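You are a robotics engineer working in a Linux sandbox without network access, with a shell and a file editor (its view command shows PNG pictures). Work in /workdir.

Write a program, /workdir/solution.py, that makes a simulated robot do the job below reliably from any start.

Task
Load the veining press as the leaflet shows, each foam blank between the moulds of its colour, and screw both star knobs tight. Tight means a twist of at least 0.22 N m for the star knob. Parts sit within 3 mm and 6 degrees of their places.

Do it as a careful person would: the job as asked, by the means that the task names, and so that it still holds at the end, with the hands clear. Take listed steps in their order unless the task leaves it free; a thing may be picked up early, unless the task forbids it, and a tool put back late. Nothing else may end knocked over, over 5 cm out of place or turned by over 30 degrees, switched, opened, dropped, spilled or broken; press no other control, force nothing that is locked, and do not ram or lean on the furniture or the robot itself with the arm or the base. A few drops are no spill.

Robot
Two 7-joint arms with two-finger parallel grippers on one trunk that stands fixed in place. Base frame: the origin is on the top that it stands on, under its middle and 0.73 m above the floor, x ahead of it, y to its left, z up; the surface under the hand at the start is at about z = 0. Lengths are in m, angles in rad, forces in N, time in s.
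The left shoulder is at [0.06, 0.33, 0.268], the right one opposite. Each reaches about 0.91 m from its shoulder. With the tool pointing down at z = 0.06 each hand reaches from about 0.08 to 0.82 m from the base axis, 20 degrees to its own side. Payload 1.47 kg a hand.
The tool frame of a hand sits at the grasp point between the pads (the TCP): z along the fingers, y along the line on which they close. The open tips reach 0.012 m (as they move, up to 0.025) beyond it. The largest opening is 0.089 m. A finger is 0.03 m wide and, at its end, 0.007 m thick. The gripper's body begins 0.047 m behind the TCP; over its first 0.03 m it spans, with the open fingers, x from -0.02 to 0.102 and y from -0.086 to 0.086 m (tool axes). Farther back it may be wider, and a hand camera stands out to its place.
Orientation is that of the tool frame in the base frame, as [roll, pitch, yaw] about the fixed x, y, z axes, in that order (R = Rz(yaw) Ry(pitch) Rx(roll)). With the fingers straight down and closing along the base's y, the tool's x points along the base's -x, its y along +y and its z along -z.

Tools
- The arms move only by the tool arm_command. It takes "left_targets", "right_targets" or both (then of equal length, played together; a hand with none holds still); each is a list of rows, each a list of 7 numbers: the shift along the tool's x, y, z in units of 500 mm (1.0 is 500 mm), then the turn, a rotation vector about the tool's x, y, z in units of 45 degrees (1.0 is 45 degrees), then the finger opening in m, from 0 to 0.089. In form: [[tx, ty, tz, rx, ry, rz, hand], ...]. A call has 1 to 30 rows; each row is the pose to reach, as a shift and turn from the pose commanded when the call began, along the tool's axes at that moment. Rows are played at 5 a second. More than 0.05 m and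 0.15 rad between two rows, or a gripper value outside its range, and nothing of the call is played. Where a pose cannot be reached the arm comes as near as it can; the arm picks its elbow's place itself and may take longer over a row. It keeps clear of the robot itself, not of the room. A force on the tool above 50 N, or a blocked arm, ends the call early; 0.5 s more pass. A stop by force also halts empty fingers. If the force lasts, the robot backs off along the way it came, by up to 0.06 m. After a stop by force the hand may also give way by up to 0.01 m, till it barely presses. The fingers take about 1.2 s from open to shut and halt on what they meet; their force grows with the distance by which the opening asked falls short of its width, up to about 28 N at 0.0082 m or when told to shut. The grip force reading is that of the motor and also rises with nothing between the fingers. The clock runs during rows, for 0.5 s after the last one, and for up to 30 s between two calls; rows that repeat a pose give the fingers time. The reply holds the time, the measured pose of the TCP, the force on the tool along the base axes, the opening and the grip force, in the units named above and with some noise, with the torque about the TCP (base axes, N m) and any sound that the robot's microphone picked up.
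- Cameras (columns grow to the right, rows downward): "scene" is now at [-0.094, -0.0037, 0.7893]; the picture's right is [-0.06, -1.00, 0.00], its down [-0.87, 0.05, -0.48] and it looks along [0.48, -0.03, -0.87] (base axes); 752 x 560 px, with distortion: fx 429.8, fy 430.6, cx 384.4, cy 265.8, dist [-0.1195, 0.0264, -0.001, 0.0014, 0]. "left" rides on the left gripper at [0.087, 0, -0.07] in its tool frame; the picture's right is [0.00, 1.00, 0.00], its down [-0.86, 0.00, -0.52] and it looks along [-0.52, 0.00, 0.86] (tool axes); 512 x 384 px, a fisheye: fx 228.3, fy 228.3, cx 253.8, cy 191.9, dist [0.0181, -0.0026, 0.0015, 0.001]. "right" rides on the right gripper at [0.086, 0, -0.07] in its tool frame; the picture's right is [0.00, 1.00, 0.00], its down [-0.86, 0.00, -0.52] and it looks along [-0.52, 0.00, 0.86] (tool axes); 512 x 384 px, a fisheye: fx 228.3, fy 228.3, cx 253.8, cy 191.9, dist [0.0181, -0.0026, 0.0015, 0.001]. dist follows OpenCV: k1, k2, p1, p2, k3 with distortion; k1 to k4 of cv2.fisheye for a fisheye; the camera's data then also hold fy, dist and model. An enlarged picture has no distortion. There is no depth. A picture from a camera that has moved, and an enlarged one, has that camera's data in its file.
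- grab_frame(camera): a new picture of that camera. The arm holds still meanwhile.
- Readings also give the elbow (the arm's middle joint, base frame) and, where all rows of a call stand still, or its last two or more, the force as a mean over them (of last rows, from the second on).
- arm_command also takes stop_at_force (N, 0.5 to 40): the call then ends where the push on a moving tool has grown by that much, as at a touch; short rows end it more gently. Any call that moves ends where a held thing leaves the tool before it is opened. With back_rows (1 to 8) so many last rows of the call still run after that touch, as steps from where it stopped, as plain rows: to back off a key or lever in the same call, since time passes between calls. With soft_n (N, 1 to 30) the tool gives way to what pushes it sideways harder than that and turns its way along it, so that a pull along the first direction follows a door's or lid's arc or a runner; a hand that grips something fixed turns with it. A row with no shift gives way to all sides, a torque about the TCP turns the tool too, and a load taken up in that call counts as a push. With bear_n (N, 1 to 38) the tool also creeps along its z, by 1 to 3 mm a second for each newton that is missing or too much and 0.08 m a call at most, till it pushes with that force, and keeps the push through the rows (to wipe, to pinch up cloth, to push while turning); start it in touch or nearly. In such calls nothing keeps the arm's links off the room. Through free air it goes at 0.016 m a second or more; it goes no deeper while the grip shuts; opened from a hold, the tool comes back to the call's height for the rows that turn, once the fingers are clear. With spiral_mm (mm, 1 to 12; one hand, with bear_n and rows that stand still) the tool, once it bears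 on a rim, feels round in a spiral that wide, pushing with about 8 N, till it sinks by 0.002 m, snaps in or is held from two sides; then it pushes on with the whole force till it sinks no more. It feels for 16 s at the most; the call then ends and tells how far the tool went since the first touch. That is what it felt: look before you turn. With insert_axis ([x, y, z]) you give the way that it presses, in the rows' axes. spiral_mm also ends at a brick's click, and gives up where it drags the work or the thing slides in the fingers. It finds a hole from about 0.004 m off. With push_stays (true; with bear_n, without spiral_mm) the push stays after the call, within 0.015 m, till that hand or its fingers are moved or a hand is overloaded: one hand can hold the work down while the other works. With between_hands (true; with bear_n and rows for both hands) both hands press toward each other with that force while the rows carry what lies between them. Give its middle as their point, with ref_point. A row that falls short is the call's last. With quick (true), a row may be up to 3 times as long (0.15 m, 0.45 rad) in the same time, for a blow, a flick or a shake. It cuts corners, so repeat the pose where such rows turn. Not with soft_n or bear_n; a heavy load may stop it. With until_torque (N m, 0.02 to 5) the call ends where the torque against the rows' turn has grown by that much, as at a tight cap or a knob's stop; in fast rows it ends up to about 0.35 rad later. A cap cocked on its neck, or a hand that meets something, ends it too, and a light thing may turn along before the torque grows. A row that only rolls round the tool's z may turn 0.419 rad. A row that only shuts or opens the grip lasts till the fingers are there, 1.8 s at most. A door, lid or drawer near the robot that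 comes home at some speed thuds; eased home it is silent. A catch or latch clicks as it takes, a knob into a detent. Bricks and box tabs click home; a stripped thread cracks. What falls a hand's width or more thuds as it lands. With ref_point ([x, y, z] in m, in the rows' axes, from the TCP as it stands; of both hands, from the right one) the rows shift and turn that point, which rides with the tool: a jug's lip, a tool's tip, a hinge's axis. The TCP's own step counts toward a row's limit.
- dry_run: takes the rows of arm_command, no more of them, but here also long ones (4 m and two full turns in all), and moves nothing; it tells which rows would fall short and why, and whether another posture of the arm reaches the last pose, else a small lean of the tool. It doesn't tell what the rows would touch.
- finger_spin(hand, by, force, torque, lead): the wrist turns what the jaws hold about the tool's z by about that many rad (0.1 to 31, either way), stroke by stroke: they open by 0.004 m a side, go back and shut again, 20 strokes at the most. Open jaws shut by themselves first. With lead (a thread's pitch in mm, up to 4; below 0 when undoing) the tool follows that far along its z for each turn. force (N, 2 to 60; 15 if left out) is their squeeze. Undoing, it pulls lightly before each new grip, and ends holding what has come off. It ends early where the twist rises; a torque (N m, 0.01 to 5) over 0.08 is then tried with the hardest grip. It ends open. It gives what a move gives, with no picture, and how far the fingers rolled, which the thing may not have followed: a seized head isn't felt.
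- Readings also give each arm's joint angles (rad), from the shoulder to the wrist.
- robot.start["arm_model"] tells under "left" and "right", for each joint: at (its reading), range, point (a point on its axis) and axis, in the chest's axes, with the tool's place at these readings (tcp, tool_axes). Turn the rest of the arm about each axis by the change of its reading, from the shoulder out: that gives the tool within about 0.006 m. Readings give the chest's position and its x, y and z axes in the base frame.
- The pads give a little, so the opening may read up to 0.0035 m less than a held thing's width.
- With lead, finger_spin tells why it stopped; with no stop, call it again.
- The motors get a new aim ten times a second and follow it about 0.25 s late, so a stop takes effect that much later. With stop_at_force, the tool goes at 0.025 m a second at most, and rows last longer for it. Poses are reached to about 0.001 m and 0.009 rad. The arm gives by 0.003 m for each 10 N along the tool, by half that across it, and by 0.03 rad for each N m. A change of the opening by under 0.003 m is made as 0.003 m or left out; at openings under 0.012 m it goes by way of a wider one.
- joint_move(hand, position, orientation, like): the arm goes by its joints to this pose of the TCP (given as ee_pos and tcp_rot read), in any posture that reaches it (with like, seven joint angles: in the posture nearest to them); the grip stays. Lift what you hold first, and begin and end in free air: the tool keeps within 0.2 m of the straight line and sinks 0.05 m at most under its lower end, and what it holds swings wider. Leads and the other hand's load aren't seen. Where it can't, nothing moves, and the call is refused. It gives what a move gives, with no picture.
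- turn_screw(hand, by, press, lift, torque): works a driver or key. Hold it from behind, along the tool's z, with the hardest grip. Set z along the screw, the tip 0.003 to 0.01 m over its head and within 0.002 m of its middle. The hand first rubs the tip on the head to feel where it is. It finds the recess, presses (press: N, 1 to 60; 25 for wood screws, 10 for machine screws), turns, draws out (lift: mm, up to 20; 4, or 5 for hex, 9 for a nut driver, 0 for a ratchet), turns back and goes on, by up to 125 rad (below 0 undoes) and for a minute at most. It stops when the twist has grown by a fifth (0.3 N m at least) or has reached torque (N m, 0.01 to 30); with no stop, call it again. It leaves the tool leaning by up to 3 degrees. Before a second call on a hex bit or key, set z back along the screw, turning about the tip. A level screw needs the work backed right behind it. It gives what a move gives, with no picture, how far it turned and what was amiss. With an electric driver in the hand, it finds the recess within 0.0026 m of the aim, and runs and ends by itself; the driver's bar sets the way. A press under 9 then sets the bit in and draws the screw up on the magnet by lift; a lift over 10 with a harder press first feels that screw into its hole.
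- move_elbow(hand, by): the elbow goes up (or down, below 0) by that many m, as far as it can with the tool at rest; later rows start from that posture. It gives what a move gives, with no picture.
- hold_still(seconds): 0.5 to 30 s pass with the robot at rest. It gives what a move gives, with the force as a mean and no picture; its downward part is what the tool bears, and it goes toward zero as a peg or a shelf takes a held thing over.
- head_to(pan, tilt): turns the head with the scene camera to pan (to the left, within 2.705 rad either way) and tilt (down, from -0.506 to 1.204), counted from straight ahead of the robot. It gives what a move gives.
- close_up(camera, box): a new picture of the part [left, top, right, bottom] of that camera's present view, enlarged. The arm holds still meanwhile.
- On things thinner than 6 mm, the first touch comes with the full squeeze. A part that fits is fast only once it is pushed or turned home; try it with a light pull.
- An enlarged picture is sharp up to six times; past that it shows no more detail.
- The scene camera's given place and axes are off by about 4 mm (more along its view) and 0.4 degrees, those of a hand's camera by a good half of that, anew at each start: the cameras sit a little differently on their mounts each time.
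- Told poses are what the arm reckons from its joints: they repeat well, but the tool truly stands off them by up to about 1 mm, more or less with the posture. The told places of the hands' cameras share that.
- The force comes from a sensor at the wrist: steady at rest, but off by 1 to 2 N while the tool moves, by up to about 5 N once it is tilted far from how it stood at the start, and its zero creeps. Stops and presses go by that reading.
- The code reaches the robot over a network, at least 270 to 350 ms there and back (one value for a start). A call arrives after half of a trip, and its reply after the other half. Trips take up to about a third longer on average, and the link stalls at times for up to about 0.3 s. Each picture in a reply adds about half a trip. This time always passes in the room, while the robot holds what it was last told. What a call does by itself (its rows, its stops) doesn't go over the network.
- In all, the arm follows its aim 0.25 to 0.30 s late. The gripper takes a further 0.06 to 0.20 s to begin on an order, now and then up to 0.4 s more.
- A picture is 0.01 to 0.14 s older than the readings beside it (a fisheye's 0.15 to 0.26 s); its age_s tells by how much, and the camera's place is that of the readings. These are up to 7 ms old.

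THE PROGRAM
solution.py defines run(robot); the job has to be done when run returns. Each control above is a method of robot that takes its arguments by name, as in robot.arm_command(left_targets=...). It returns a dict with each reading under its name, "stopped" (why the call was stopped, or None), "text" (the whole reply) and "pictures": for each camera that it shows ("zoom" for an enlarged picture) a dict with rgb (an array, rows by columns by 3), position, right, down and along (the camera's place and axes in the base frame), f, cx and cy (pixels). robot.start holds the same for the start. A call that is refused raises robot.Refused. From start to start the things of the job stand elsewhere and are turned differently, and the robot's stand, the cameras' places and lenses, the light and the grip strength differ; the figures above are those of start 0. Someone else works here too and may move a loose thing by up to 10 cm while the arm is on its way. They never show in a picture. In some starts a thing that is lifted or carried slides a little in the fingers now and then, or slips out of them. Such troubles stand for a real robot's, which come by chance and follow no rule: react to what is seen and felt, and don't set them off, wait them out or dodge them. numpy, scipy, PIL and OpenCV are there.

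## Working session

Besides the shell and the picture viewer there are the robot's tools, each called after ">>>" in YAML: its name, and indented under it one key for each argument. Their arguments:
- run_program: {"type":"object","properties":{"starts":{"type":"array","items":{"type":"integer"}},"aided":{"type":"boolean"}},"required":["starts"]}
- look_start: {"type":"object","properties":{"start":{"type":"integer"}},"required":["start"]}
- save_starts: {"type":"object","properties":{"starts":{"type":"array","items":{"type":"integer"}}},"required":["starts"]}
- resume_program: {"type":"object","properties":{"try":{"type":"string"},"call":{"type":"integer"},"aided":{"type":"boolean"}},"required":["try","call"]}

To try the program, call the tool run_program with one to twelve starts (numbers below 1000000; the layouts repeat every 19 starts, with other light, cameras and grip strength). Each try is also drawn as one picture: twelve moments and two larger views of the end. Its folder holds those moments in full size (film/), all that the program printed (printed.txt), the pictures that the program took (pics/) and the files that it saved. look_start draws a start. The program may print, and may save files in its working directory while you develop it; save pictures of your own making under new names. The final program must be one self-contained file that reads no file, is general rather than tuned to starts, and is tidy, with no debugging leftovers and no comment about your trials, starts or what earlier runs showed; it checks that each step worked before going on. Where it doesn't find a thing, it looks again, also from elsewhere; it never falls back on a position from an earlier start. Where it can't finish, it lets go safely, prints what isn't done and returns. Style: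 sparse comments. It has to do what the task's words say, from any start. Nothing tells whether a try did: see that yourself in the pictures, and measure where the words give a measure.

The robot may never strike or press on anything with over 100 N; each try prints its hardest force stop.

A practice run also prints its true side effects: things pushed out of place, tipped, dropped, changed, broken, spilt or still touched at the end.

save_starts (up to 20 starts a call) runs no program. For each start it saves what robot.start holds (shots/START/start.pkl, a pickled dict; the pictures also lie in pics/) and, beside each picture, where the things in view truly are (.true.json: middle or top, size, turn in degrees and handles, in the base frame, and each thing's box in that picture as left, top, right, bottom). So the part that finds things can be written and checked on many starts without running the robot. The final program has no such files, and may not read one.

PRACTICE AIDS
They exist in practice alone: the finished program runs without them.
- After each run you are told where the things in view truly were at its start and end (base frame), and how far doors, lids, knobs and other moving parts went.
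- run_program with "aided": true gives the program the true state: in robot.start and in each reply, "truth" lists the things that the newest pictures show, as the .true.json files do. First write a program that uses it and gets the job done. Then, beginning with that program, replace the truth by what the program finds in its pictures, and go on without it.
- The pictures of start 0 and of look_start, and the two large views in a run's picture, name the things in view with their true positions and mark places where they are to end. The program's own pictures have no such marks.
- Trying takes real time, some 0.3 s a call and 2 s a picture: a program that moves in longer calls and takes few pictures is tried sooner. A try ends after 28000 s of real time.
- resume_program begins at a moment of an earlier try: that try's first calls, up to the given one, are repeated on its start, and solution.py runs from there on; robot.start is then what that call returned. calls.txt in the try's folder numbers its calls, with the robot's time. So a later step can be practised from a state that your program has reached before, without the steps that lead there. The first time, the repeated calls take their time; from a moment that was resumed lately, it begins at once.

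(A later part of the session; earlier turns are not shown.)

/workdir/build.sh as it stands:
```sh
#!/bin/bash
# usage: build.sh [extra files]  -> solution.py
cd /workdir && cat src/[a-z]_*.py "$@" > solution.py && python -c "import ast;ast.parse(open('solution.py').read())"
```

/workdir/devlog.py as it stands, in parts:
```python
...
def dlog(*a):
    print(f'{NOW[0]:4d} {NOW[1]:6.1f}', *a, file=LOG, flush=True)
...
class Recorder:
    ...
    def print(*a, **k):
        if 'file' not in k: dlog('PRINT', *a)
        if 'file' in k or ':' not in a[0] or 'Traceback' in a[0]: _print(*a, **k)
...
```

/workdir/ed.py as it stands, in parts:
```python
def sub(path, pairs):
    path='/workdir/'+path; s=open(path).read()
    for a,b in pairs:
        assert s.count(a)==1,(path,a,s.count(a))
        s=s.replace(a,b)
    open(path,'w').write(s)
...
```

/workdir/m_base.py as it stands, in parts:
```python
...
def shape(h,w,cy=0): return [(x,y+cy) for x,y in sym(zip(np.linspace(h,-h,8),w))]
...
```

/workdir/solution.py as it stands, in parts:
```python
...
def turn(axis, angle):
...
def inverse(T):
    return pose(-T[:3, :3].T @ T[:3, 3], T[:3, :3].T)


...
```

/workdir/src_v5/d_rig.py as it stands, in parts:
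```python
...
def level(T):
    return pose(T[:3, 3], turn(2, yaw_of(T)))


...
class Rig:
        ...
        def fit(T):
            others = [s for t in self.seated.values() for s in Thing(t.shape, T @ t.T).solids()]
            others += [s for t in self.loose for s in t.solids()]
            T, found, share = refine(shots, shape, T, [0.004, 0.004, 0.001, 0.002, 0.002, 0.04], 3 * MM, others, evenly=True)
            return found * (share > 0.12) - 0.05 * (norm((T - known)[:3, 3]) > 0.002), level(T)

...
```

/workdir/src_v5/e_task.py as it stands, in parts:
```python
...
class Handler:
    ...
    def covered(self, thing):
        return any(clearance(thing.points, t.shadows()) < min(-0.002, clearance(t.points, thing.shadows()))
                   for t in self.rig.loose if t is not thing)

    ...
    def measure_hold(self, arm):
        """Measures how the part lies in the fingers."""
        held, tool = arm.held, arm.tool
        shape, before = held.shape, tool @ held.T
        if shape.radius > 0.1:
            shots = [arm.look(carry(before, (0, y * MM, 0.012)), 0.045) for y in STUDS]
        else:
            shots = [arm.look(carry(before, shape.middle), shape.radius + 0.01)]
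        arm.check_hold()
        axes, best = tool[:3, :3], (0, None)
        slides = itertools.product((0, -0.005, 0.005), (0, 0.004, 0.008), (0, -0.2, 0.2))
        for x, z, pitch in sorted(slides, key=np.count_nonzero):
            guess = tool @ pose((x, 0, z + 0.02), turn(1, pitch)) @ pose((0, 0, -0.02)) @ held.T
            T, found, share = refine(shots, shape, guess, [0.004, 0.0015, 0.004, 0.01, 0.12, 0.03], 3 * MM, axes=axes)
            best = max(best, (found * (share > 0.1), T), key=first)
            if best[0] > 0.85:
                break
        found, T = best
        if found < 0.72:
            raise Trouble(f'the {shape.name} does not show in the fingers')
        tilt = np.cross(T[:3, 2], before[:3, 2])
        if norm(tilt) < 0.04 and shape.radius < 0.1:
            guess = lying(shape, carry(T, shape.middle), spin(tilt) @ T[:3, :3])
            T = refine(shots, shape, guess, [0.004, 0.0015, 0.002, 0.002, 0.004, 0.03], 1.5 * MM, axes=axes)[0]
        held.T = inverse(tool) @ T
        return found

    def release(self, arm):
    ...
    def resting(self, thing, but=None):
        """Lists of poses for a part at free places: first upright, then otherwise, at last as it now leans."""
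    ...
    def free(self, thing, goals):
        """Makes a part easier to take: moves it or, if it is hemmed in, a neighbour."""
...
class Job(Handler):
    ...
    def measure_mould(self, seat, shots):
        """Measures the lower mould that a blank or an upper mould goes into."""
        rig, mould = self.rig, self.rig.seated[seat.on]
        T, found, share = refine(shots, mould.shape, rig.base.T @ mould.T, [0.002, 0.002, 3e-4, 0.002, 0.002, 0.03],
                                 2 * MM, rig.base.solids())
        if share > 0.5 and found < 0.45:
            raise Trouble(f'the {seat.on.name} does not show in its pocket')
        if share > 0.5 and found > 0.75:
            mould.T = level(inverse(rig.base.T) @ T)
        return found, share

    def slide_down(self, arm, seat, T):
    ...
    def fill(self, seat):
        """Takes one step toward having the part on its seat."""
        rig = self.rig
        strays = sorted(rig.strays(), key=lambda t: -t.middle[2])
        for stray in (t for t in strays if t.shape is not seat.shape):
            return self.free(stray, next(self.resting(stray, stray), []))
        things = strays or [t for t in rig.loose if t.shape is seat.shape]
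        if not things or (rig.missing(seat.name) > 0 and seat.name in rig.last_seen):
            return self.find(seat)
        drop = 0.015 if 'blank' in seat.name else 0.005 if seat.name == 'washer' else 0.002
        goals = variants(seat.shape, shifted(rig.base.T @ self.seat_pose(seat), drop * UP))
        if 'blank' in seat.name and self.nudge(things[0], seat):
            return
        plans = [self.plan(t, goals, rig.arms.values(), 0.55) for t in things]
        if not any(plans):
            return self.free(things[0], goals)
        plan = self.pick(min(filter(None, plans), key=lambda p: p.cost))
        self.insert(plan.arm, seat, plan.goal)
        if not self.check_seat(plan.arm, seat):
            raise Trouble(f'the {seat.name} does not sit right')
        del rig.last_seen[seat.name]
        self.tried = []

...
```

```bash
cd /workdir && cat src/d_rig.py
```

```text
# ---------------------------------------------------------------- what is where

PARTS = ['lower leaf mould', 'lower petal mould', 'upper leaf mould', 'upper petal mould', 'bar', 'knob', 'washer',
         'leaf blank', 'petal blank', 'sleeve']
BOARD_TOP, STUD_TOP, THREAD_END = 0.006, 0.079, 0.055
STUD_POINTS = MM * np.array([(0, y, z) for y in STUDS for z in range(35, 80, 4)])
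TABLE = Solid(box_points((-1, 1), (-1, 1), (-0.1, 0), 2))


def level(T):
    return pose(T[:3, 3], turn(2, yaw_of(T)))


def on_board(T):
    return pose((*T[:2, 3], BOARD_TOP), turn(2, yaw_of(T)))


def righted(shape, T):
    """The same pose, the right way up where the part has no top, and with a level y axis as far as it can."""
    if shape.flip and T[2, 2] < -0.01:
        T = lying(shape, carry(T, shape.middle), T[:3, :3] @ turn(0, math.pi))
    if not shape.period and T[2, 2] < 0.995:
        T = T @ pose(R=turn(2, math.atan2(T[2, 1], T[2, 0])))
    return T


class Rig:
    """The robot and what it knows of the table."""

    def __init__(self, robot):
        self.robot, self.state = robot, dict(robot.start)
        self.casts = {name: np.zeros(2) for name in ('scene', 'left', 'right')}
        self.scene_correction = np.eye(4)
        self.arms = {name: Arm(self, name) for name in ('left', 'right')}
        self.board = self.base = None
        self.loose, self.doubtful, self.phantoms, self.seated, self.last_seen = [], [], [], {}, {}
        self.surveyed = False

    def call(self, name, **arguments):
        try:
            reply = getattr(self.robot, name)(**arguments)
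        except self.robot.Refused as refusal:
            raise Declined(f'{name} was refused: {refusal}')
        self.state.update(reply)
        return reply

    def close_up(self, camera, lens, uv, half):
        size = np.array(lens['rgb'].shape[1::-1])
        half = half * min(1, (size / 2 / half).min())
        uv = np.clip(uv, half, size - half)
        box = np.concatenate([uv - half, uv + half]).round().astype(int).tolist()
        return self.call('close_up', camera=camera, box=box)['pictures']['zoom']

    def scene(self, point, radius):
        lens = self.robot.start['pictures']['scene']
        view = Shot(lens)
        ray = (view.project(np.asarray(point)) - view.centre) / view.f
        uv = view.centre + view.f * ray * (1 + lens['dist'][0] * min(ray @ ray, 1))
        half = radius / view.pixel(np.asarray(point)) * np.array([1, view.size[1] / view.size[0]])
        return Shot(self.close_up('scene', lens, uv, half), self.scene_correction, self.casts['scene'])

    @property
    def walls(self):
        """The room that the arms may use; a narrow one until the board is found."""
        x, y = self.board.T[:2, 3] if self.board else (0.32, 0.1)
        return np.array([-1, y - 0.595, 0]), np.array([x + 0.36, 1.2, 2])

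    @property
    def zone(self):
        x, y = self.board.T[:2, 3]
        return np.array([0.06, y - 0.58]), np.array([x + 0.3, y + 0.56])

    @property
    def holders(self):
        return Thing(HOLDERS, self.board.T)

    def placed(self, seat):
        return Thing(seat.shape, self.base.T @ self.seated[seat].T)

    def things(self):
        return ([self.base] if self.base else []) + [self.placed(seat) for seat in self.seated] + self.loose

    def strays(self):
        """The loose parts that lie on the base."""
        plate = self.base.solids()[:1]
        return [t for t in self.loose if clearance(t.points * (1, 1, 0) + 0.012 * UP, plate) < -0.002]

    def obstacles(self, but=None):
        return [s for t in self.things() + [self.holders] if t is not but for s in t.shadows()] if self.board else []

    def blockers(self, but=None):
        return [s for t in self.things() if t is not but for s in t.solids()]

    def floors(self, point, margin=0.0, but=None):
        """The heights of the tops under a point, or within a margin of it."""
        solids = self.board.solids() + self.holders.solids()[:STANDS] + self.blockers(but)
        return [0.0] + [s.top for s in solids if (s.planes @ (*point[:2], s.top - MM, 1)).max() < margin]

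    def ground(self, point):
        return BOARD_TOP * (abs(carry(inverse(self.board.T), point)[:2]) < self.board.shape.size[:2] / 2).all()

    def nearer_arm(self, point):
        return self.arms['left' if point[1] > self.board.T[1, 3] - 0.05 else 'right']

    def park(self, arm):
        y = self.board.T[1, 3] if self.board else 0.1
        place = np.array([0.37, y - arm.side * 0.42, 0.3])
        if norm(arm.tool[:3, 3] - place) > 0.03:
            arm.travel(downward(place, math.pi - arm.side * 0.3))
        arm.parked = arm.joints

    def view_from(self, arm, point, height, turned=None):
        """Brings the hand's camera over a point; with turned, from that much farther round."""
        self.park(arm.other)
        like = turn(2, turned or 0) @ arm.tool[:3, :3]
        for back in (0.3 * height - 0.03, 0.05, 0.09):
            poses = [downward((*point[:2], height), k * math.pi / 6) @ pose((-back, 0, 0)) for k in range(12)]
            costs = [arm.posture(T)[1] + (3 if turned else 0.3) * norm(spin_of(T[:3, :3] @ like.T)) for T in poses]
            if min(costs) < np.inf:
                break
        arm.travel(poses[int(np.argmin(costs))])

    def missing(self, name):
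        held = [arm.held for arm in self.arms.values() if arm.held]
        return SHAPES[name].count - sum(t.shape.name == name for t in self.loose + held + list(self.seated.values()))

    def enter(self, thing):
        """Enters a missing part in the list, unless it is known that it cannot lie there."""
        shape, middle = thing.shape, thing.middle
        sunk = clearance(thing.points, self.base.shadows()[:1]) < -0.005
        taken = any(norm(t.middle - middle) < 0.014 and abs(t.middle - middle)[2] < 0.011
                    and not t.shape.radius > 0.1 > shape.radius for t in self.things())
        ruled_out = any(t.shape is shape and norm(t.middle - middle) < 0.02 for t in self.phantoms)
        if self.missing(shape.name) > 0 and not (sunk or taken or ruled_out):
            self.loose.append(Thing(shape, righted(shape, thing.T)))

    def forget(self, thing):
        self.loose.remove(thing)
        self.last_seen[thing.shape.name] = thing.middle

    def unseat(self, seat):
        """Counts a seated part as missing, with what lies in it."""
        for s in [s for s in self.seated if seat in (s, s.on)]:
            self.last_seen[s.name] = self.placed(s).middle
            del self.seated[s]

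    def reconsider(self, shape):
        """Allows again for the places where a part was looked for in vain."""
        self.phantoms = [t for t in self.phantoms if t.shape is not shape]

    def gather(self, shots, names=PARTS):
        """Adds the missing parts that lie in the open in these pictures."""
        for name in names:
            if self.missing(name) > 0:
                taken = self.blockers() + self.holders.solids()[-1:]
                found = [(*f, shot) for shot in shots for f in detect(shot, SHAPES[name], self.zone, taken)]
                for merit, thing, shot in sorted(found, key=lambda f: -f[0]):
                    self.settle(shot, thing, merit)
                    self.enter(thing)

    def scrutinize(self, shot, shape, seed, but=None):
        """The best pose of a part near a place, however it may have fallen, and its merit."""
        low, middle, high = (shot.ground(shot.project(seed), z) for z in (0.01, 0.04, 0.08))
        tops = [top for point in (low, middle) for top in self.floors(point, 0.004, but) if top < 0.07]
        if shape.period < 4 and norm(carry(self.base.T, STUD_POINTS) - high).min() < shape.radius + 0.01:
            tops += [BOARD_TOP + THREAD_END, BOARD_TOP + STUD_TOP]
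        floors = [0.004]
        for top in sorted(tops):
            floors += [top] * int(top > floors[-1] + 0.009)
        merit, T = examine(shot, shape, seed, floors, self.blockers(but), True)
        if merit and self.mimicked(shot, Thing(shape, T), but):
            return 0.0, None
        return merit, T

    def mimicked(self, shot, thing, but=None):
        """Whether a supposed part may be no more than its twin, or the cavity or the print of a mould."""
        def off(point):
            return norm(shot.ground(shot.project(thing.middle), point[2]) - point)

        for other in (t for t in self.things() if t is not but):
            top = carry(other.T, 2 * other.shape.middle)
            if other.shape is thing.shape and off(other.middle) < 0.008:
                return True
            if 'blank' in thing.shape.name and 'mould' in other.shape.name:
                if off(top) < 0.03 and norm(top - shot.eye) > FAR:
                    return True
                if off(top) < 0.009 and 'lower' in other.shape.name and not filled(shot, other, []):
                    return True
        return False

    def comb(self, shots, name):
        """Searches these pictures for a missing part that may have fallen over, or on to something."""
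        self.gather(shots, [name])
        shape, leaflet = SHAPES[name], self.holders.solids()[-1]
        for shot in shots:
            places = seeds(shot, shape, self.zone, self.blockers(), 0.009, 0.4)
            places = (p for p in places if not leaflet.hides(shot.eye, p[None])[0])
            for seed in itertools.islice(places, 3 if shape.radius > 0.024 else 8):
                if self.missing(name) <= 0:
                    return
                merit, T = self.scrutinize(shot, shape, seed)
                if merit > 0.8:
                    self.enter(Thing(shape, T))
                elif merit > 0.7 and norm(seed - shot.eye) < FAR:
                    self.doubtful.append((merit, Thing(shape, T)))

    def find_board(self):
        shape = SHAPES['board']
        for radius in (0.62, 0.8, 0.55):
            shot = self.scene((0.35, 0, 0), radius)
            guesses = [pose((0.35, 0, 0), turn(2, a)) for a in np.arange(-8, 9) * 0.04]
            fits = [refine([shot], shape, T, [0.05, 0.05, 1e-4, 1e-4, 1e-4, 0.1], 0.016)
                    for _, T in search(shot, shape, guesses, 0.22)]
            T, found, _ = max(fits, key=lambda f: f[1])
            if found > 0.4:
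                self.board = Thing(shape, level(T))
                self.casts['scene'] = self.casts['scene'] + colour_cast(shot, shape, T)
                return
        raise Trouble('the board is not in sight')

    def overview(self):
        """Pictures of the whole table from the head, with the arms out of the way."""
        for arm in self.arms.values():
            self.park(arm)
        if not self.board:
            self.find_board()
        return [self.scene(carry(self.board.T, (-0.055, y, 0)), 0.27) for y in (0, 0.31, -0.33)]

    def match_press(self, shot, near, span, most):
        """Poses of the loaded base that suit a picture, within a span and an angle of a pose, with their merits."""
        press = assembly(self.seated.values())
        turned = [near @ pose(R=turn(2, a)) for a in np.arange(-most, most, 0.035)]
        fits = [refine([shot], press, T, [0.006, 0.006, 0.002, 0.005, 0.005, 0.05], 6 * MM)
                for _, T in search(shot, press, turned, span)]
        return [(found * share, T) for T, found, share in fits]

    def find_base(self, shot):
        """Finds the base, with all that it holds, in a picture from the head."""
        last, best = self.base.T if self.base else self.board.T @ pose((-0.04, 0, BOARD_TOP)), (0, None)
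        step, n = (0.04, 3) if self.seated else (0.08, 2)
        for by in sorted(step * box_points((-n, n), (-n, n), (0, 0), 1), key=norm):
            if self.seated:
                best = max(best, *self.match_press(shot, shifted(last, by), 0.026, 0.9), key=first)
            else:
                best = max(best, examine(shot, SHAPES['base'], last[:3, 3] + by + 0.034 * UP, [BOARD_TOP]), key=first)
            if best[0] > 0.8:
                break
        if best[0] < 0.55:
            raise Moved('the press base is not in sight')
        self.base = Thing(SHAPES['base'], on_board(best[1]))

    def relocate_base(self):
        """Follows the base where it has moved; it is left where it was as long as something hides it."""
        known = self.base
        with suppress(Moved):
            self.find_base(self.overview()[0])
        if norm(self.base.points - known.points).max() < 0.005:
            self.base = known

    def hunt(self, names, thorough=False):
        """Looks for missing parts with the hands' cameras, place by place, until all are found."""
        places = [(x, y) for x in (-0.11, 0.06) for y in (0.34, -0.36, 0.11, -0.13)]
        lost = [name for name in names if self.missing(name) > 0]
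        side = 1 if lost and ('mould' in lost[0] or 'blank' in lost[0]) else -1
        for x, y in sorted(places, key=lambda p: (p[1] * side < 0, abs(p[1]) < 0.2)):
            if not any(self.missing(name) > 0 for name in names):
                return
            point = carry(self.board.T, (x, y, 0))
            arm = self.nearer_arm(point)
            try:
                self.view_from(arm, point, 0.22)
            except Trouble:
                continue
            shots = [arm.look(point, 0.17)]
            self.gather(shots, names)
            for name in names * thorough:
                self.comb(shots, name)

    def calibrate(self, arm):
        """Finds how the hand's camera truly sits, from views of the base."""
        shape, views, casts = SHAPES['base'], [], []
        self.park(arm.other)
        for x, y, z, yaw in ((-0.07, 0.02, 0.2, 3.14), (0.0, -0.03, 0.135, 1.7), (-0.035, 0.0, 0.135, 3.14),
                             (0.0, 0.03, 0.135, 4.6), (0.02, 0.0, 0.16, 5.8)):
            try:
                arm.travel(downward(carry(self.base.T, (x, y * arm.side, z)), yaw * arm.side))
            except Trouble:
                continue
            shot = arm.look(self.base.middle - 0.02 * UP, 0.135)
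            shot.cast = shot.cast + colour_cast(shot, shape, self.base.T)
            merit, T = track(shot, self.base, 0.025)
            if not merit:
                raise Trouble('the press base has moved')
            self.base.T = on_board(T)
            casts.append(shot.cast + colour_cast(shot, shape, T))
            trace = Trace(shot, shape, T, 0.7 * MM)
            gaps, strength = trace.match(T, 1.0)
            views.append((arm.tool, trace, trace.uv + trace.normals * gaps[:, None], np.sqrt(trace.weight * strength)))
        if len(views) < 3:
            raise Trouble('too few views of the press base')

        def mounted(x):
            return arm.mount @ pose(x[:3], spin(x[3:6])) @ inverse(arm.mount)

        def errors(x):
            base, out = self.base.T @ pose((*x[6:8], 0), turn(2, x[8])), [x[:3] / 0.003, x[3:6] / 0.003]
            for tool, trace, seen, weight in views:
                trace.shot.camera = tool @ mounted(x) @ inverse(tool) @ trace.shot.told
                out.append(((trace.shot.project(carry(base, trace.points)) - seen) * trace.normals).sum(1) * weight)
            return np.concatenate(out)

        fit = least_squares(errors, np.zeros(9), loss='soft_l1', x_scale=MM)
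        if np.percentile(abs(fit.fun), 90) > 2 or norm(fit.x[:3]) > 0.012:
            raise Trouble('the views of the press base disagree')
        arm.correction, self.casts[arm.name] = mounted(fit.x), np.median(casts, 0)
        self.base.T = self.base.T @ pose((*fit.x[6:8], 0), turn(2, fit.x[8]))
        return fit

    def survey(self):
        self.board = self.base = None
        self.loose, self.scene_correction = [], np.eye(4)
        shots = self.overview()
        self.find_base(shots[0])
        self.gather(shots)
        ends = {arm: (arm.tool, arm.look(carry(self.board.T, (0, -0.33 * arm.side, 0)), 0.22))
                for arm in self.arms.values()}
        seen = self.base.T.copy()
        for arm in (self.arms['right'], self.arms['left']):
            self.calibrate(arm)
            tool, shot = ends[arm]
            shot.camera = tool @ arm.correction @ inverse(tool) @ shot.told
        shift = self.base.T[:3, 3] - seen[:3, 3]
        if norm(shift) < 0.02:
            self.scene_correction = pose(shift)
            for thing in self.loose + [self.board]:
                thing.T = shifted(thing.T, shift)
        T, found, _ = refine([shot for _, shot in ends.values()], self.board.shape, self.board.T,
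                             [0.02, 0.02, 1e-4, 1e-4, 1e-4, 0.03], 0.014, self.blockers())
        if found > 0.5:
            self.board.T = level(T)
        self.hunt(PARTS)
        self.surveyed = True

    def recover(self, name):
        """Searches for a part: where it was last, then from the head, then from the hands."""
        self.doubtful = []
        if name in self.last_seen:
            point = self.last_seen.pop(name) * (1, 1, 0)
            arm = self.nearer_arm(point)
            with suppress(Trouble):
                self.view_from(arm, point, 0.18)
                self.comb([arm.look(point, 0.13)], name)
        if self.missing(name) > 0:
            self.comb(self.overview(), name)
        self.hunt([name], True)
        for _, thing in sorted(self.doubtful, key=first, reverse=True):
            self.enter(thing)

    def settle(self, shot, thing, merit):
        """Sets a part flat on what lies under it; returns whether the picture bears that out."""
        sunk = max(self.ground(p) - p[2] for p in thing.points[::4])
        if 0 < sunk < 0.005:
            thing.T = shifted(thing.T, shot.ground(shot.project(thing.middle), thing.middle[2] + sunk) - thing.middle)
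        shape, middle, R = thing.shape, thing.middle, thing.T[:3, :3]
        k = abs(R[2]).argmax()
        tilt = np.cross(R[:, k] * np.sign(R[2, k]), UP)
        if norm(tilt) > (0.2 if shape.radius < 0.1 else 0.015):
            return False
        R = spin(tilt * (1 + norm(tilt) ** 2 / 6)) @ R
        height, others = standing(shape, R), self.blockers(thing)
        for floor in sorted(set(self.floors(middle, 0.012, thing)), reverse=True):
            place, off = shot.ground(shot.project(middle), floor + height), abs(middle[2] - height - floor)
            under = max(top for top in self.floors(place, but=thing) if top < floor + 0.012)
            if off < 0.012 and abs(under - floor) < MM:
                T, found, _ = refine([shot], shape, lying(shape, place, R), [0.003, 0.003, 1e-4, 1e-4, 1e-4, 0.05],
                                     1.5 * MM, others)
                if found > min(merit - 0.04, 0.8 if off < 0.0045 else 0.93):
                    thing.T = T
                    return True
        return False

    def unmoved(self, shot, thing):
        """Whether a part that was measured from two sides still lies so."""
        slack = [0.0007] * 3 + [0.02] * 3
        return thing.views > 1 and refine([shot], thing.shape, thing.T, slack, 1.5 * MM, self.blockers(thing))[1] > 0.75

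    def cross_view(self, arm, thing, shot, merit):
        """Measures a part that leans from a second side; returns the merit of its pose."""
        shape = thing.shape
        with suppress(Trouble):
            self.view_from(arm, thing.middle, 0.15, 2.0)
            shots = [shot, arm.look(thing.middle, shape.radius + 0.02)]
            poses = [thing.T, self.scrutinize(shots[1], shape, thing.middle, thing)[1]]
            both, T = triangulate(shots, shape, poses, self.blockers(thing))
            if both > merit - 0.15:
                thing.T, thing.views = righted(shape, T), 2
            return max(both, merit - 0.15)
        return merit

    def inspect(self, arm, target):
        """Measures a part and its neighbours from close by; returns whether it is still there."""
        shape = target.shape
        wide = arm.look(target.middle, max(0.115, shape.radius + 0.03))
        gone = []
        for thing in self.loose:
            near = norm(thing.middle - target.middle) < 0.07 + shape.radius + thing.shape.radius
            others = self.blockers(thing)
            if near and Trace(wide, thing.shape, thing.T, MM, others).share > 0.7 and not self.unmoved(wide, thing):
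                merit, T = track(wide, thing, others=others)
                if merit:
                    thing.T, thing.views = righted(thing.shape, T), min(thing.views, 1)
                    self.settle(wide, thing, merit)
                elif thing is not target:
                    gone.append(thing)
        self.loose = [t for t in self.loose if t not in gone]
        self.gather([wide])
        self.loose += [t for t in gone if self.missing(t.shape.name) > 0]
        close = wide if shape.radius > 0.1 else arm.look(target.middle, shape.radius + 0.014)
        if self.unmoved(close, target):
            return True
        merit, T = track(close, target, 0.008, self.blockers(target))
        if merit < 0.9:
            merit, T = max((merit, T), self.scrutinize(close, shape, target.middle, target), key=first)
        if merit > 0.7:
            target.T, target.views = righted(shape, T), 1
            if not self.settle(close, target, merit) and shape.radius < 0.1:
                merit = self.cross_view(arm, target, close, merit)
        if self.mimicked(close, target, target):
            merit = 0.0
        if merit <= 0.7:
            self.forget(target)
            self.gather([wide], [shape.name])
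            self.phantoms += [] if target.misses else [target]
        return merit > 0.7

    def visit(self, thing, arm=None):
        """Goes to inspect a part."""
        arm = arm or self.nearer_arm(thing.middle)
        thing.views = max(thing.views, 1)
        self.view_from(arm, thing.middle, 0.15 if thing.shape.radius < 0.1 else 0.19)
        if not self.inspect(arm, thing):
            raise Trouble(f'the {thing.shape.name} is not where it was')

    def measure_base(self, arm, point=None, radius=0.055):
        """Measures the base past what lies on it and what the hand holds; returns the pictures."""
        shots = [arm.look(self.base.middle - 0.02 * UP, 0.135)]
        if point is not None:
            shots.append(arm.look(point, radius))
        for shot in shots if arm.held else ():
            shot.blockers += Thing(arm.held.shape, arm.tool @ arm.held.T).solids()
        shape, known = self.base.shape, self.base.T

        def fit(T):
            others = [s for t in self.seated.values() for s in Thing(t.shape, T @ t.T).solids()]
            others += [s for t in self.loose for s in t.solids()]
            T, found, share = refine(shots, shape, T, [0.004, 0.004, 0.001, 0.002, 0.002, 0.04], 3 * MM, others, evenly=True)
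            return found * (share > 0.12) - 0.05 * (norm((T - known)[:3, 3]) > 0.002), level(T)

        best = fit(known)
        if best[0] < 0.8:
            best = max([best] + [fit(on_board(shifted(known, p))) for p in lift(circle(0.004, n=6), 0)], key=first)
        if best[0] < 0.72:
            best = max([best] + [fit(T) for _, T in self.match_press(shots[0], known, 0.03, 0.25)], key=first)
        if best[0] < 0.72:
            best = max([best] + [fit(best[1] @ pose((0, y, 0))) for y in np.linspace(-0.028, 0.028, 15)], key=first)
        if best[0] < 0.55:
            raise Moved('the press base is not where it was')
        self.base.T = best[1]
        return shots
```

```bash
cd /workdir && cat devlog.py | head -120; cat ed.py; python -m pyflakes --version 2>&1 | head -1; ./build.sh; awk 'length>120' solution.py | wc -l
```

```text
# ---- development logging
import pickle, time, traceback, functools, base64
np.set_printoptions(precision=2, suppress=True, linewidth=200)
LOG = open('dev.txt', 'w')
REC = []
NOW = [0, 0.0]
def dlog(*a):
    print(f'{NOW[0]:4d} {NOW[1]:6.1f}', *a, file=LOG, flush=True)
def dsc(T): return f'{T[:3,3]*1000} r{spin_of(T[:3,:3])*1000}'
def wrapm(cls, name, after):
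    f = getattr(cls, name)
    @functools.wraps(f)
    def g(self, *a, **k):
        r = f(self, *a, **k)
        try: after(self, r, *a, **k)
        except Exception as e: dlog('logerr', name, repr(e))
        return r
    setattr(cls, name, g)
class Recorder:
    def __init__(s, robot): s.robot = robot; s.start = robot.start; s.Refused = robot.Refused
    def __getattr__(s, name):
        def f(**k):
            NOW[0] += 1
            try: r = getattr(s.robot, name)(**k)
            except s.Refused as e:
                REC.append((name, k, str(e))); dlog('REFUSED', name, e); raise
            NOW[1] = r.get('time_s', NOW[1])
            REC.append((name, k, {**r, 'pictures': {c: {a: b for a, b in p.items() if a != 'rgb'} for c, p in r.get('pictures', {}).items()}}))
            if name != 'close_up':
                for h in ('left', 'right'):
                    if k.get('hand') == h or h + '_targets' in k:
                        o = {a: b for a, b in k.items() if a not in ('hand', 'position', 'orientation', 'like') and 'targets' not in a}
                        dlog('  .', name[:5], h[0], len(k.get(h + '_targets', [])) or '', o or '', np.array(r[h + '_ee_pos']) * 1000, 'q', np.array(r[h + '_joint angles']), 'F', r[h + '_wrist_force'], 'Mz', r[h + '_moment'][2], 'w', r[h + '_gripper_width'], r[h + '_finger_force'], (r['stopped'] or '')[:110])
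            return r
        return f
wrapm(Rig, 'gather', lambda s, r, *a, **k: dlog('gather', a[1:] if len(a) > 1 and len(a[1]) < 5 else '', 'missing', [n for n in PARTS if s.missing(n) > 0]))
wrapm(Rig, 'survey', lambda s, r: [dlog('thing', t.shape.name, dsc(t.T)) for t in [s.board] + s.things()] + [dlog('casts', s.casts, 'scene', s.scene_correction[:3, 3] * 1000)])
wrapm(Rig, 'calibrate', lambda s, r, arm: dlog('calib', arm.name, r.x * 1000, 'med', np.percentile(abs(r.fun), (50, 90)), dsc(s.base.T)))
wrapm(Rig, 'inspect', lambda s, r, arm, t: dlog('inspect', t.shape.name, r, dsc(t.T)))
wrapm(Rig, 'measure_base', lambda s, r, *a, **k: dlog('base', dsc(s.base.T)))
wrapm(Handler, 'pick', lambda s, p, *a, **k: dlog('picked', p.thing.shape.name, p.arm.name, 'cost', round(p.cost, 2), 'lean', round(lean(p.thing.T @ p.grasp.T), 2), 'open', round(p.opening, 4), 'hold', dsc(p.arm.held.T)))
wrapm(Handler, 'measure_hold', lambda s, r, arm: dlog('hold', round(r, 2), dsc(inverse(pose(R=DOWN)) @ arm.held.T)))
wrapm(Job, 'view_seat', lambda s, r, arm, seat: dlog('SEAT', seat.name, None if r is None else dsc(inverse(s.seat_pose(seat)) @ r)))
wrapm(Job, 'measure_mould', lambda s, r, seat, shots: dlog('mould', seat.name, np.array(r)))
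wrapm(Job, 'audit', lambda s, r: dlog('SHIFT audit', len(s.rig.seated)))
wrapm(Handler, 'loosen', lambda s, r, seat: dlog('SHIFT loosen', seat.name))
wrapm(Handler, 'shift', lambda s, r, t: dlog('SHIFT', t.shape.name, r))
wrapm(Handler, 'drag', lambda s, r, t: dlog('SHIFT drag', t.shape.name, r))
wrapm(Job, 'nudge', lambda s, r, t, seat: r and t not in s.rig.loose and dlog('SHIFT nudge', t.shape.name, r))
wrapm(Rig, 'cross_view', lambda s, r, arm, t, shot, m: dlog('cross', t.shape.name, round(m, 2), round(r, 2), dsc(t.T)))
wrapm(Rig, 'scrutinize', lambda s, r, shot, shape, *a: dlog('scrutinize', shape.name, round(r[0], 2), r[1] is not None and dsc(r[1])))
wrapm(Job, 'measure_knob', lambda s, r, arm, seat: dlog('knob', dsc(s.rig.seated[seat].T)))
wrapm(Job, 'tighten', lambda s, r, arm, idle: dlog('TIGHT', r, idle, arm.reading('moment')))
_veins = veins
def veins(*a):
    v = _veins(*a); dlog('veins', round(v, 4)); return v
wrapm(Arm, 'move', lambda s, r, T, **k: dlog('    miss', (s.tool[:3, 3] - T[:3, 3]) * 1000, spin_of(s.tool[:3, :3] @ T[:3, :3].T) * 1000))
STATES = {}
def dump(job):
    r = job.rig; seats = job.seats
    tt = lambda t: (t.shape.name, t.T.copy()) if t else None
    STATES[NOW[0]] = dict(board=tt(r.board), base=tt(r.base), loose=[tt(t) for t in r.loose], seated={seats.index(s): tt(t) for s, t in r.seated.items()},
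        casts=dict(r.casts), scene=r.scene_correction, arms={n: (a.correction, a.aim, a.opening, tt(a.held), a.held_width, a.parked) for n, a in r.arms.items()})
def restore(job, st):
    r = job.rig; seats = job.seats
    tt = lambda t: Thing(SHAPES[t[0]], t[1]) if t else None
    r.board, r.base, r.loose = tt(st['board']), tt(st['base']), [tt(t) for t in st['loose']]
    r.seated = {seats[i]: tt(t) for i, t in st['seated'].items()}
    r.casts, r.scene_correction = st['casts'], st['scene']; r.surveyed = True
    for n, a in r.arms.items():
        a.correction, a.aim, a.opening, h, a.held_width = st['arms'][n][:5]; a.held = tt(h)
        y = r.board.T[1, 3]
        a.parked = st['arms'][n][5] if len(st['arms'][n]) > 5 else a.posture(downward((0.37, y - a.side * 0.42, 0.3), math.pi - a.side * 0.3))[0]
def marked(cls, name):
    f = getattr(cls, name)
    def g(self, *a, **k):
        dump(self); dlog('MARK', name, *[getattr(x, 'name', '') for x in a]); return f(self, *a, **k)
    setattr(cls, name, g)
for _n in ('advance', 'screw', 'regroup'):
    if hasattr(Job, _n): marked(Job, _n)
RESUME = None
_init = Job.__init__
def init(self, robot):
    if RESUME:
        start, st, call = pickle.loads(base64.b64decode(RESUME[min(RESUME, key=lambda k: norm(np.array(k) - np.append(robot.start['left_ee_pos'], robot.start['right_ee_pos'])))]))
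        for p in start['pictures'].values(): p['rgb'] = np.zeros(p['rgb'], np.uint8)
        now = robot.start; robot.start = start; NOW[0] = call
    _init(self, robot)
    if RESUME:
        self.rig.state.update(now); restore(self, st)
    JOBS.append(self)
JOBS = []
Job.__init__ = init
_work = Job.work
def work(self):
    try: _work(self)
    except Trouble: raise
    except Exception: _print(traceback.format_exc()[-1200:]); raise
Job.work = work
_print = print
_run = run
def run(robot):
    global print
    def print(*a, **k):
        if 'file' not in k: dlog('PRINT', *a)
        if 'file' in k or ':' not in a[0] or 'Traceback' in a[0]: _print(*a, **k)
    t0 = time.process_time()
    try: _run(Recorder(robot))
    except Exception:
        print(traceback.format_exc()[-1500:])
    finally:
        if JOBS: dump(JOBS[0])
        pickle.dump((JOBS[0].rig.robot.start, REC), open('rec.pkl', 'wb')); pickle.dump(STATES, open('states.pkl', 'wb'))
        _print('calls', NOW[0], 'time', NOW[1], 'cpu', round(time.process_time() - t0))
def sub(path, pairs):
    path='/workdir/'+path; s=open(path).read()
    for a,b in pairs:
        assert s.count(a)==1,(path,a,s.count(a))
        s=s.replace(a,b)
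    open(path,'w').write(s)
def between(path,a,b,new):
    path='/workdir/'+path; s=open(path).read(); assert s.count(a)==1,a
    i=s.index(a); j=s.index(b,i+1) if b else len(s)
    open(path,'w').write(s[:i]+new+s[j:])
python3.13: No module named pyflakes
6
```

```bash
cd /workdir && cat > t.py <<'E'
from ed import *
sub('src/e_task.py',[
("""        for stray in (t for t in strays if t.shape is not seat.shape):
            return self.free(stray, next(self.resting(stray, stray), []))
""","""        burdened = [t for t in rig.loose if 'blank' in t.shape.name and self.covered(t)]
        urgent = [t for t in strays + burdened if t.shape is not seat.shape]
        if urgent:
            return self.free(urgent[0], next(self.resting(urgent[0], urgent[0]), []))
"""),
("""            mould.T = level(inverse(rig.base.T) @ T)
        return found, share
""","""            mould.T = level(inverse(rig.base.T) @ T)
"""),
("""        held.T = inverse(tool) @ T
        return found
""","""        held.T = inverse(tool) @ T
"""),
('''"""Takes one step toward having the part on its seat."""''','''"""Takes one step toward having the part on its seat; first, nothing is left on the base or on a blank."""'''),
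])
sub('src/d_rig.py',[("""turn(2, fit.x[8]))
        return fit
""","""turn(2, fit.x[8]))
""")])
sub('devlog.py',[("r.x * 1000, 'med', np.percentile(abs(r.fun), (50, 90)), ","arm.correction[:3, 3] * 1000, "),
("dlog('hold', round(r, 2), ","dlog('hold', "),("dlog('mould', seat.name, np.array(r))","dlog('mould', seat.name)")])
E
python t.py && ./build.sh && cat > lint.py <<'E'
import ast,collections,re
src=open('solution.py').read(); tree=ast.parse(src)
loads=collections.Counter()
for n in ast.walk(tree):
    if isinstance(n,ast.Name) and isinstance(n.ctx,ast.Load): loads[n.id]+=1
    if isinstance(n,ast.Attribute) and isinstance(n.ctx,ast.Load): loads[n.attr]+=1
for n in ast.walk(tree):
    if isinstance(n,(ast.FunctionDef,ast.ClassDef)) and not loads[n.name] and not n.name.startswith('__'): print('unused def',n.name)
    if isinstance(n,(ast.Import,ast.ImportFrom)):
        for a in n.names:
            if not loads[(a.asname or a.name).split('.')[0]]: print('unused import',a.name)
    if isinstance(n,ast.Attribute) and isinstance(n.ctx,ast.Store) and not loads[n.attr]: print('unused attr',n.attr,n.lineno)
    if isinstance(n,ast.FunctionDef):
        L={m.id for m in ast.walk(n) if isinstance(m,ast.Name) and isinstance(m.ctx,ast.Load)}
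        S={m.id for m in ast.walk(n) if isinstance(m,ast.Name) and isinstance(m.ctx,ast.Store)}|{a.arg for a in n.args.args}
        u=S-L-{'_','self'}
        if u: print('unused local',n.name,u)
for n in tree.body:
    if isinstance(n,ast.Assign):
        for m in ast.walk(n):
            if isinstance(m,ast.Name) and isinstance(m.ctx,ast.Store) and not loads[m.id]: print('unused const',m.id)
# defaults never overridden
calls=collections.defaultdict(list)
for n in ast.walk(tree):
    if isinstance(n,ast.Call):
        f=n.func; name=f.id if isinstance(f,ast.Name) else f.attr if isinstance(f,ast.Attribute) else None
        calls[name].append(n)
def defs():
    for n in tree.body:
        if isinstance(n,ast.FunctionDef): yield n.name,n,0
        if isinstance(n,ast.ClassDef):
            for m in n.body:
                if isinstance(m,ast.FunctionDef): yield (n.name if m.name=='__init__' else m.name),m,1
for name,f,off in defs():
    A=f.args.args; D=f.args.defaults
    for i,a in list(enumerate(A))[len(A)-len(D):]:
        given=[len(c.args)>i-off or any(k.arg==a.arg or k.arg is None for k in c.keywords) or any(isinstance(x,ast.Starred) for x in c.args) for c in calls[name]]
        if given and not any(given): print('never given',name,a.arg)
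        if given and all(given): print('always given',name,a.arg)
for i,l in enumerate(src.splitlines(),1):
    if len(l)>120: print('long',i,len(l),l.strip()[:60])
E
python lint.py
```

```text
unused def run
unused local reach_knob {'cost'}
never given inside border
always given refine reach
always given judge others
never given detect floor
always given downward yaw
always given floors but
always given mimicked but
always given measure_base point
always given spots but
long 460 123 return np.stack([((self.shot.project(points + d * 1e-5) - uv
long 495 124 w = t.weight * strength / (1 + (gaps / spread) ** 2) ** 2 / 
long 1503 125 T, found, share = refine(shots, shape, T, [0.004, 0.004, 0.0
long 1575 122 found.append(Grasp((*rim, 1) - depth * out, np.column_stack(
long 1793 123 radius, spine = (0.03, np.outer(np.arange(-4, 5) * 0.026, (0
long 1800 122 options.append((gap - 0.08 * norm(point - near) - cramped(po
```

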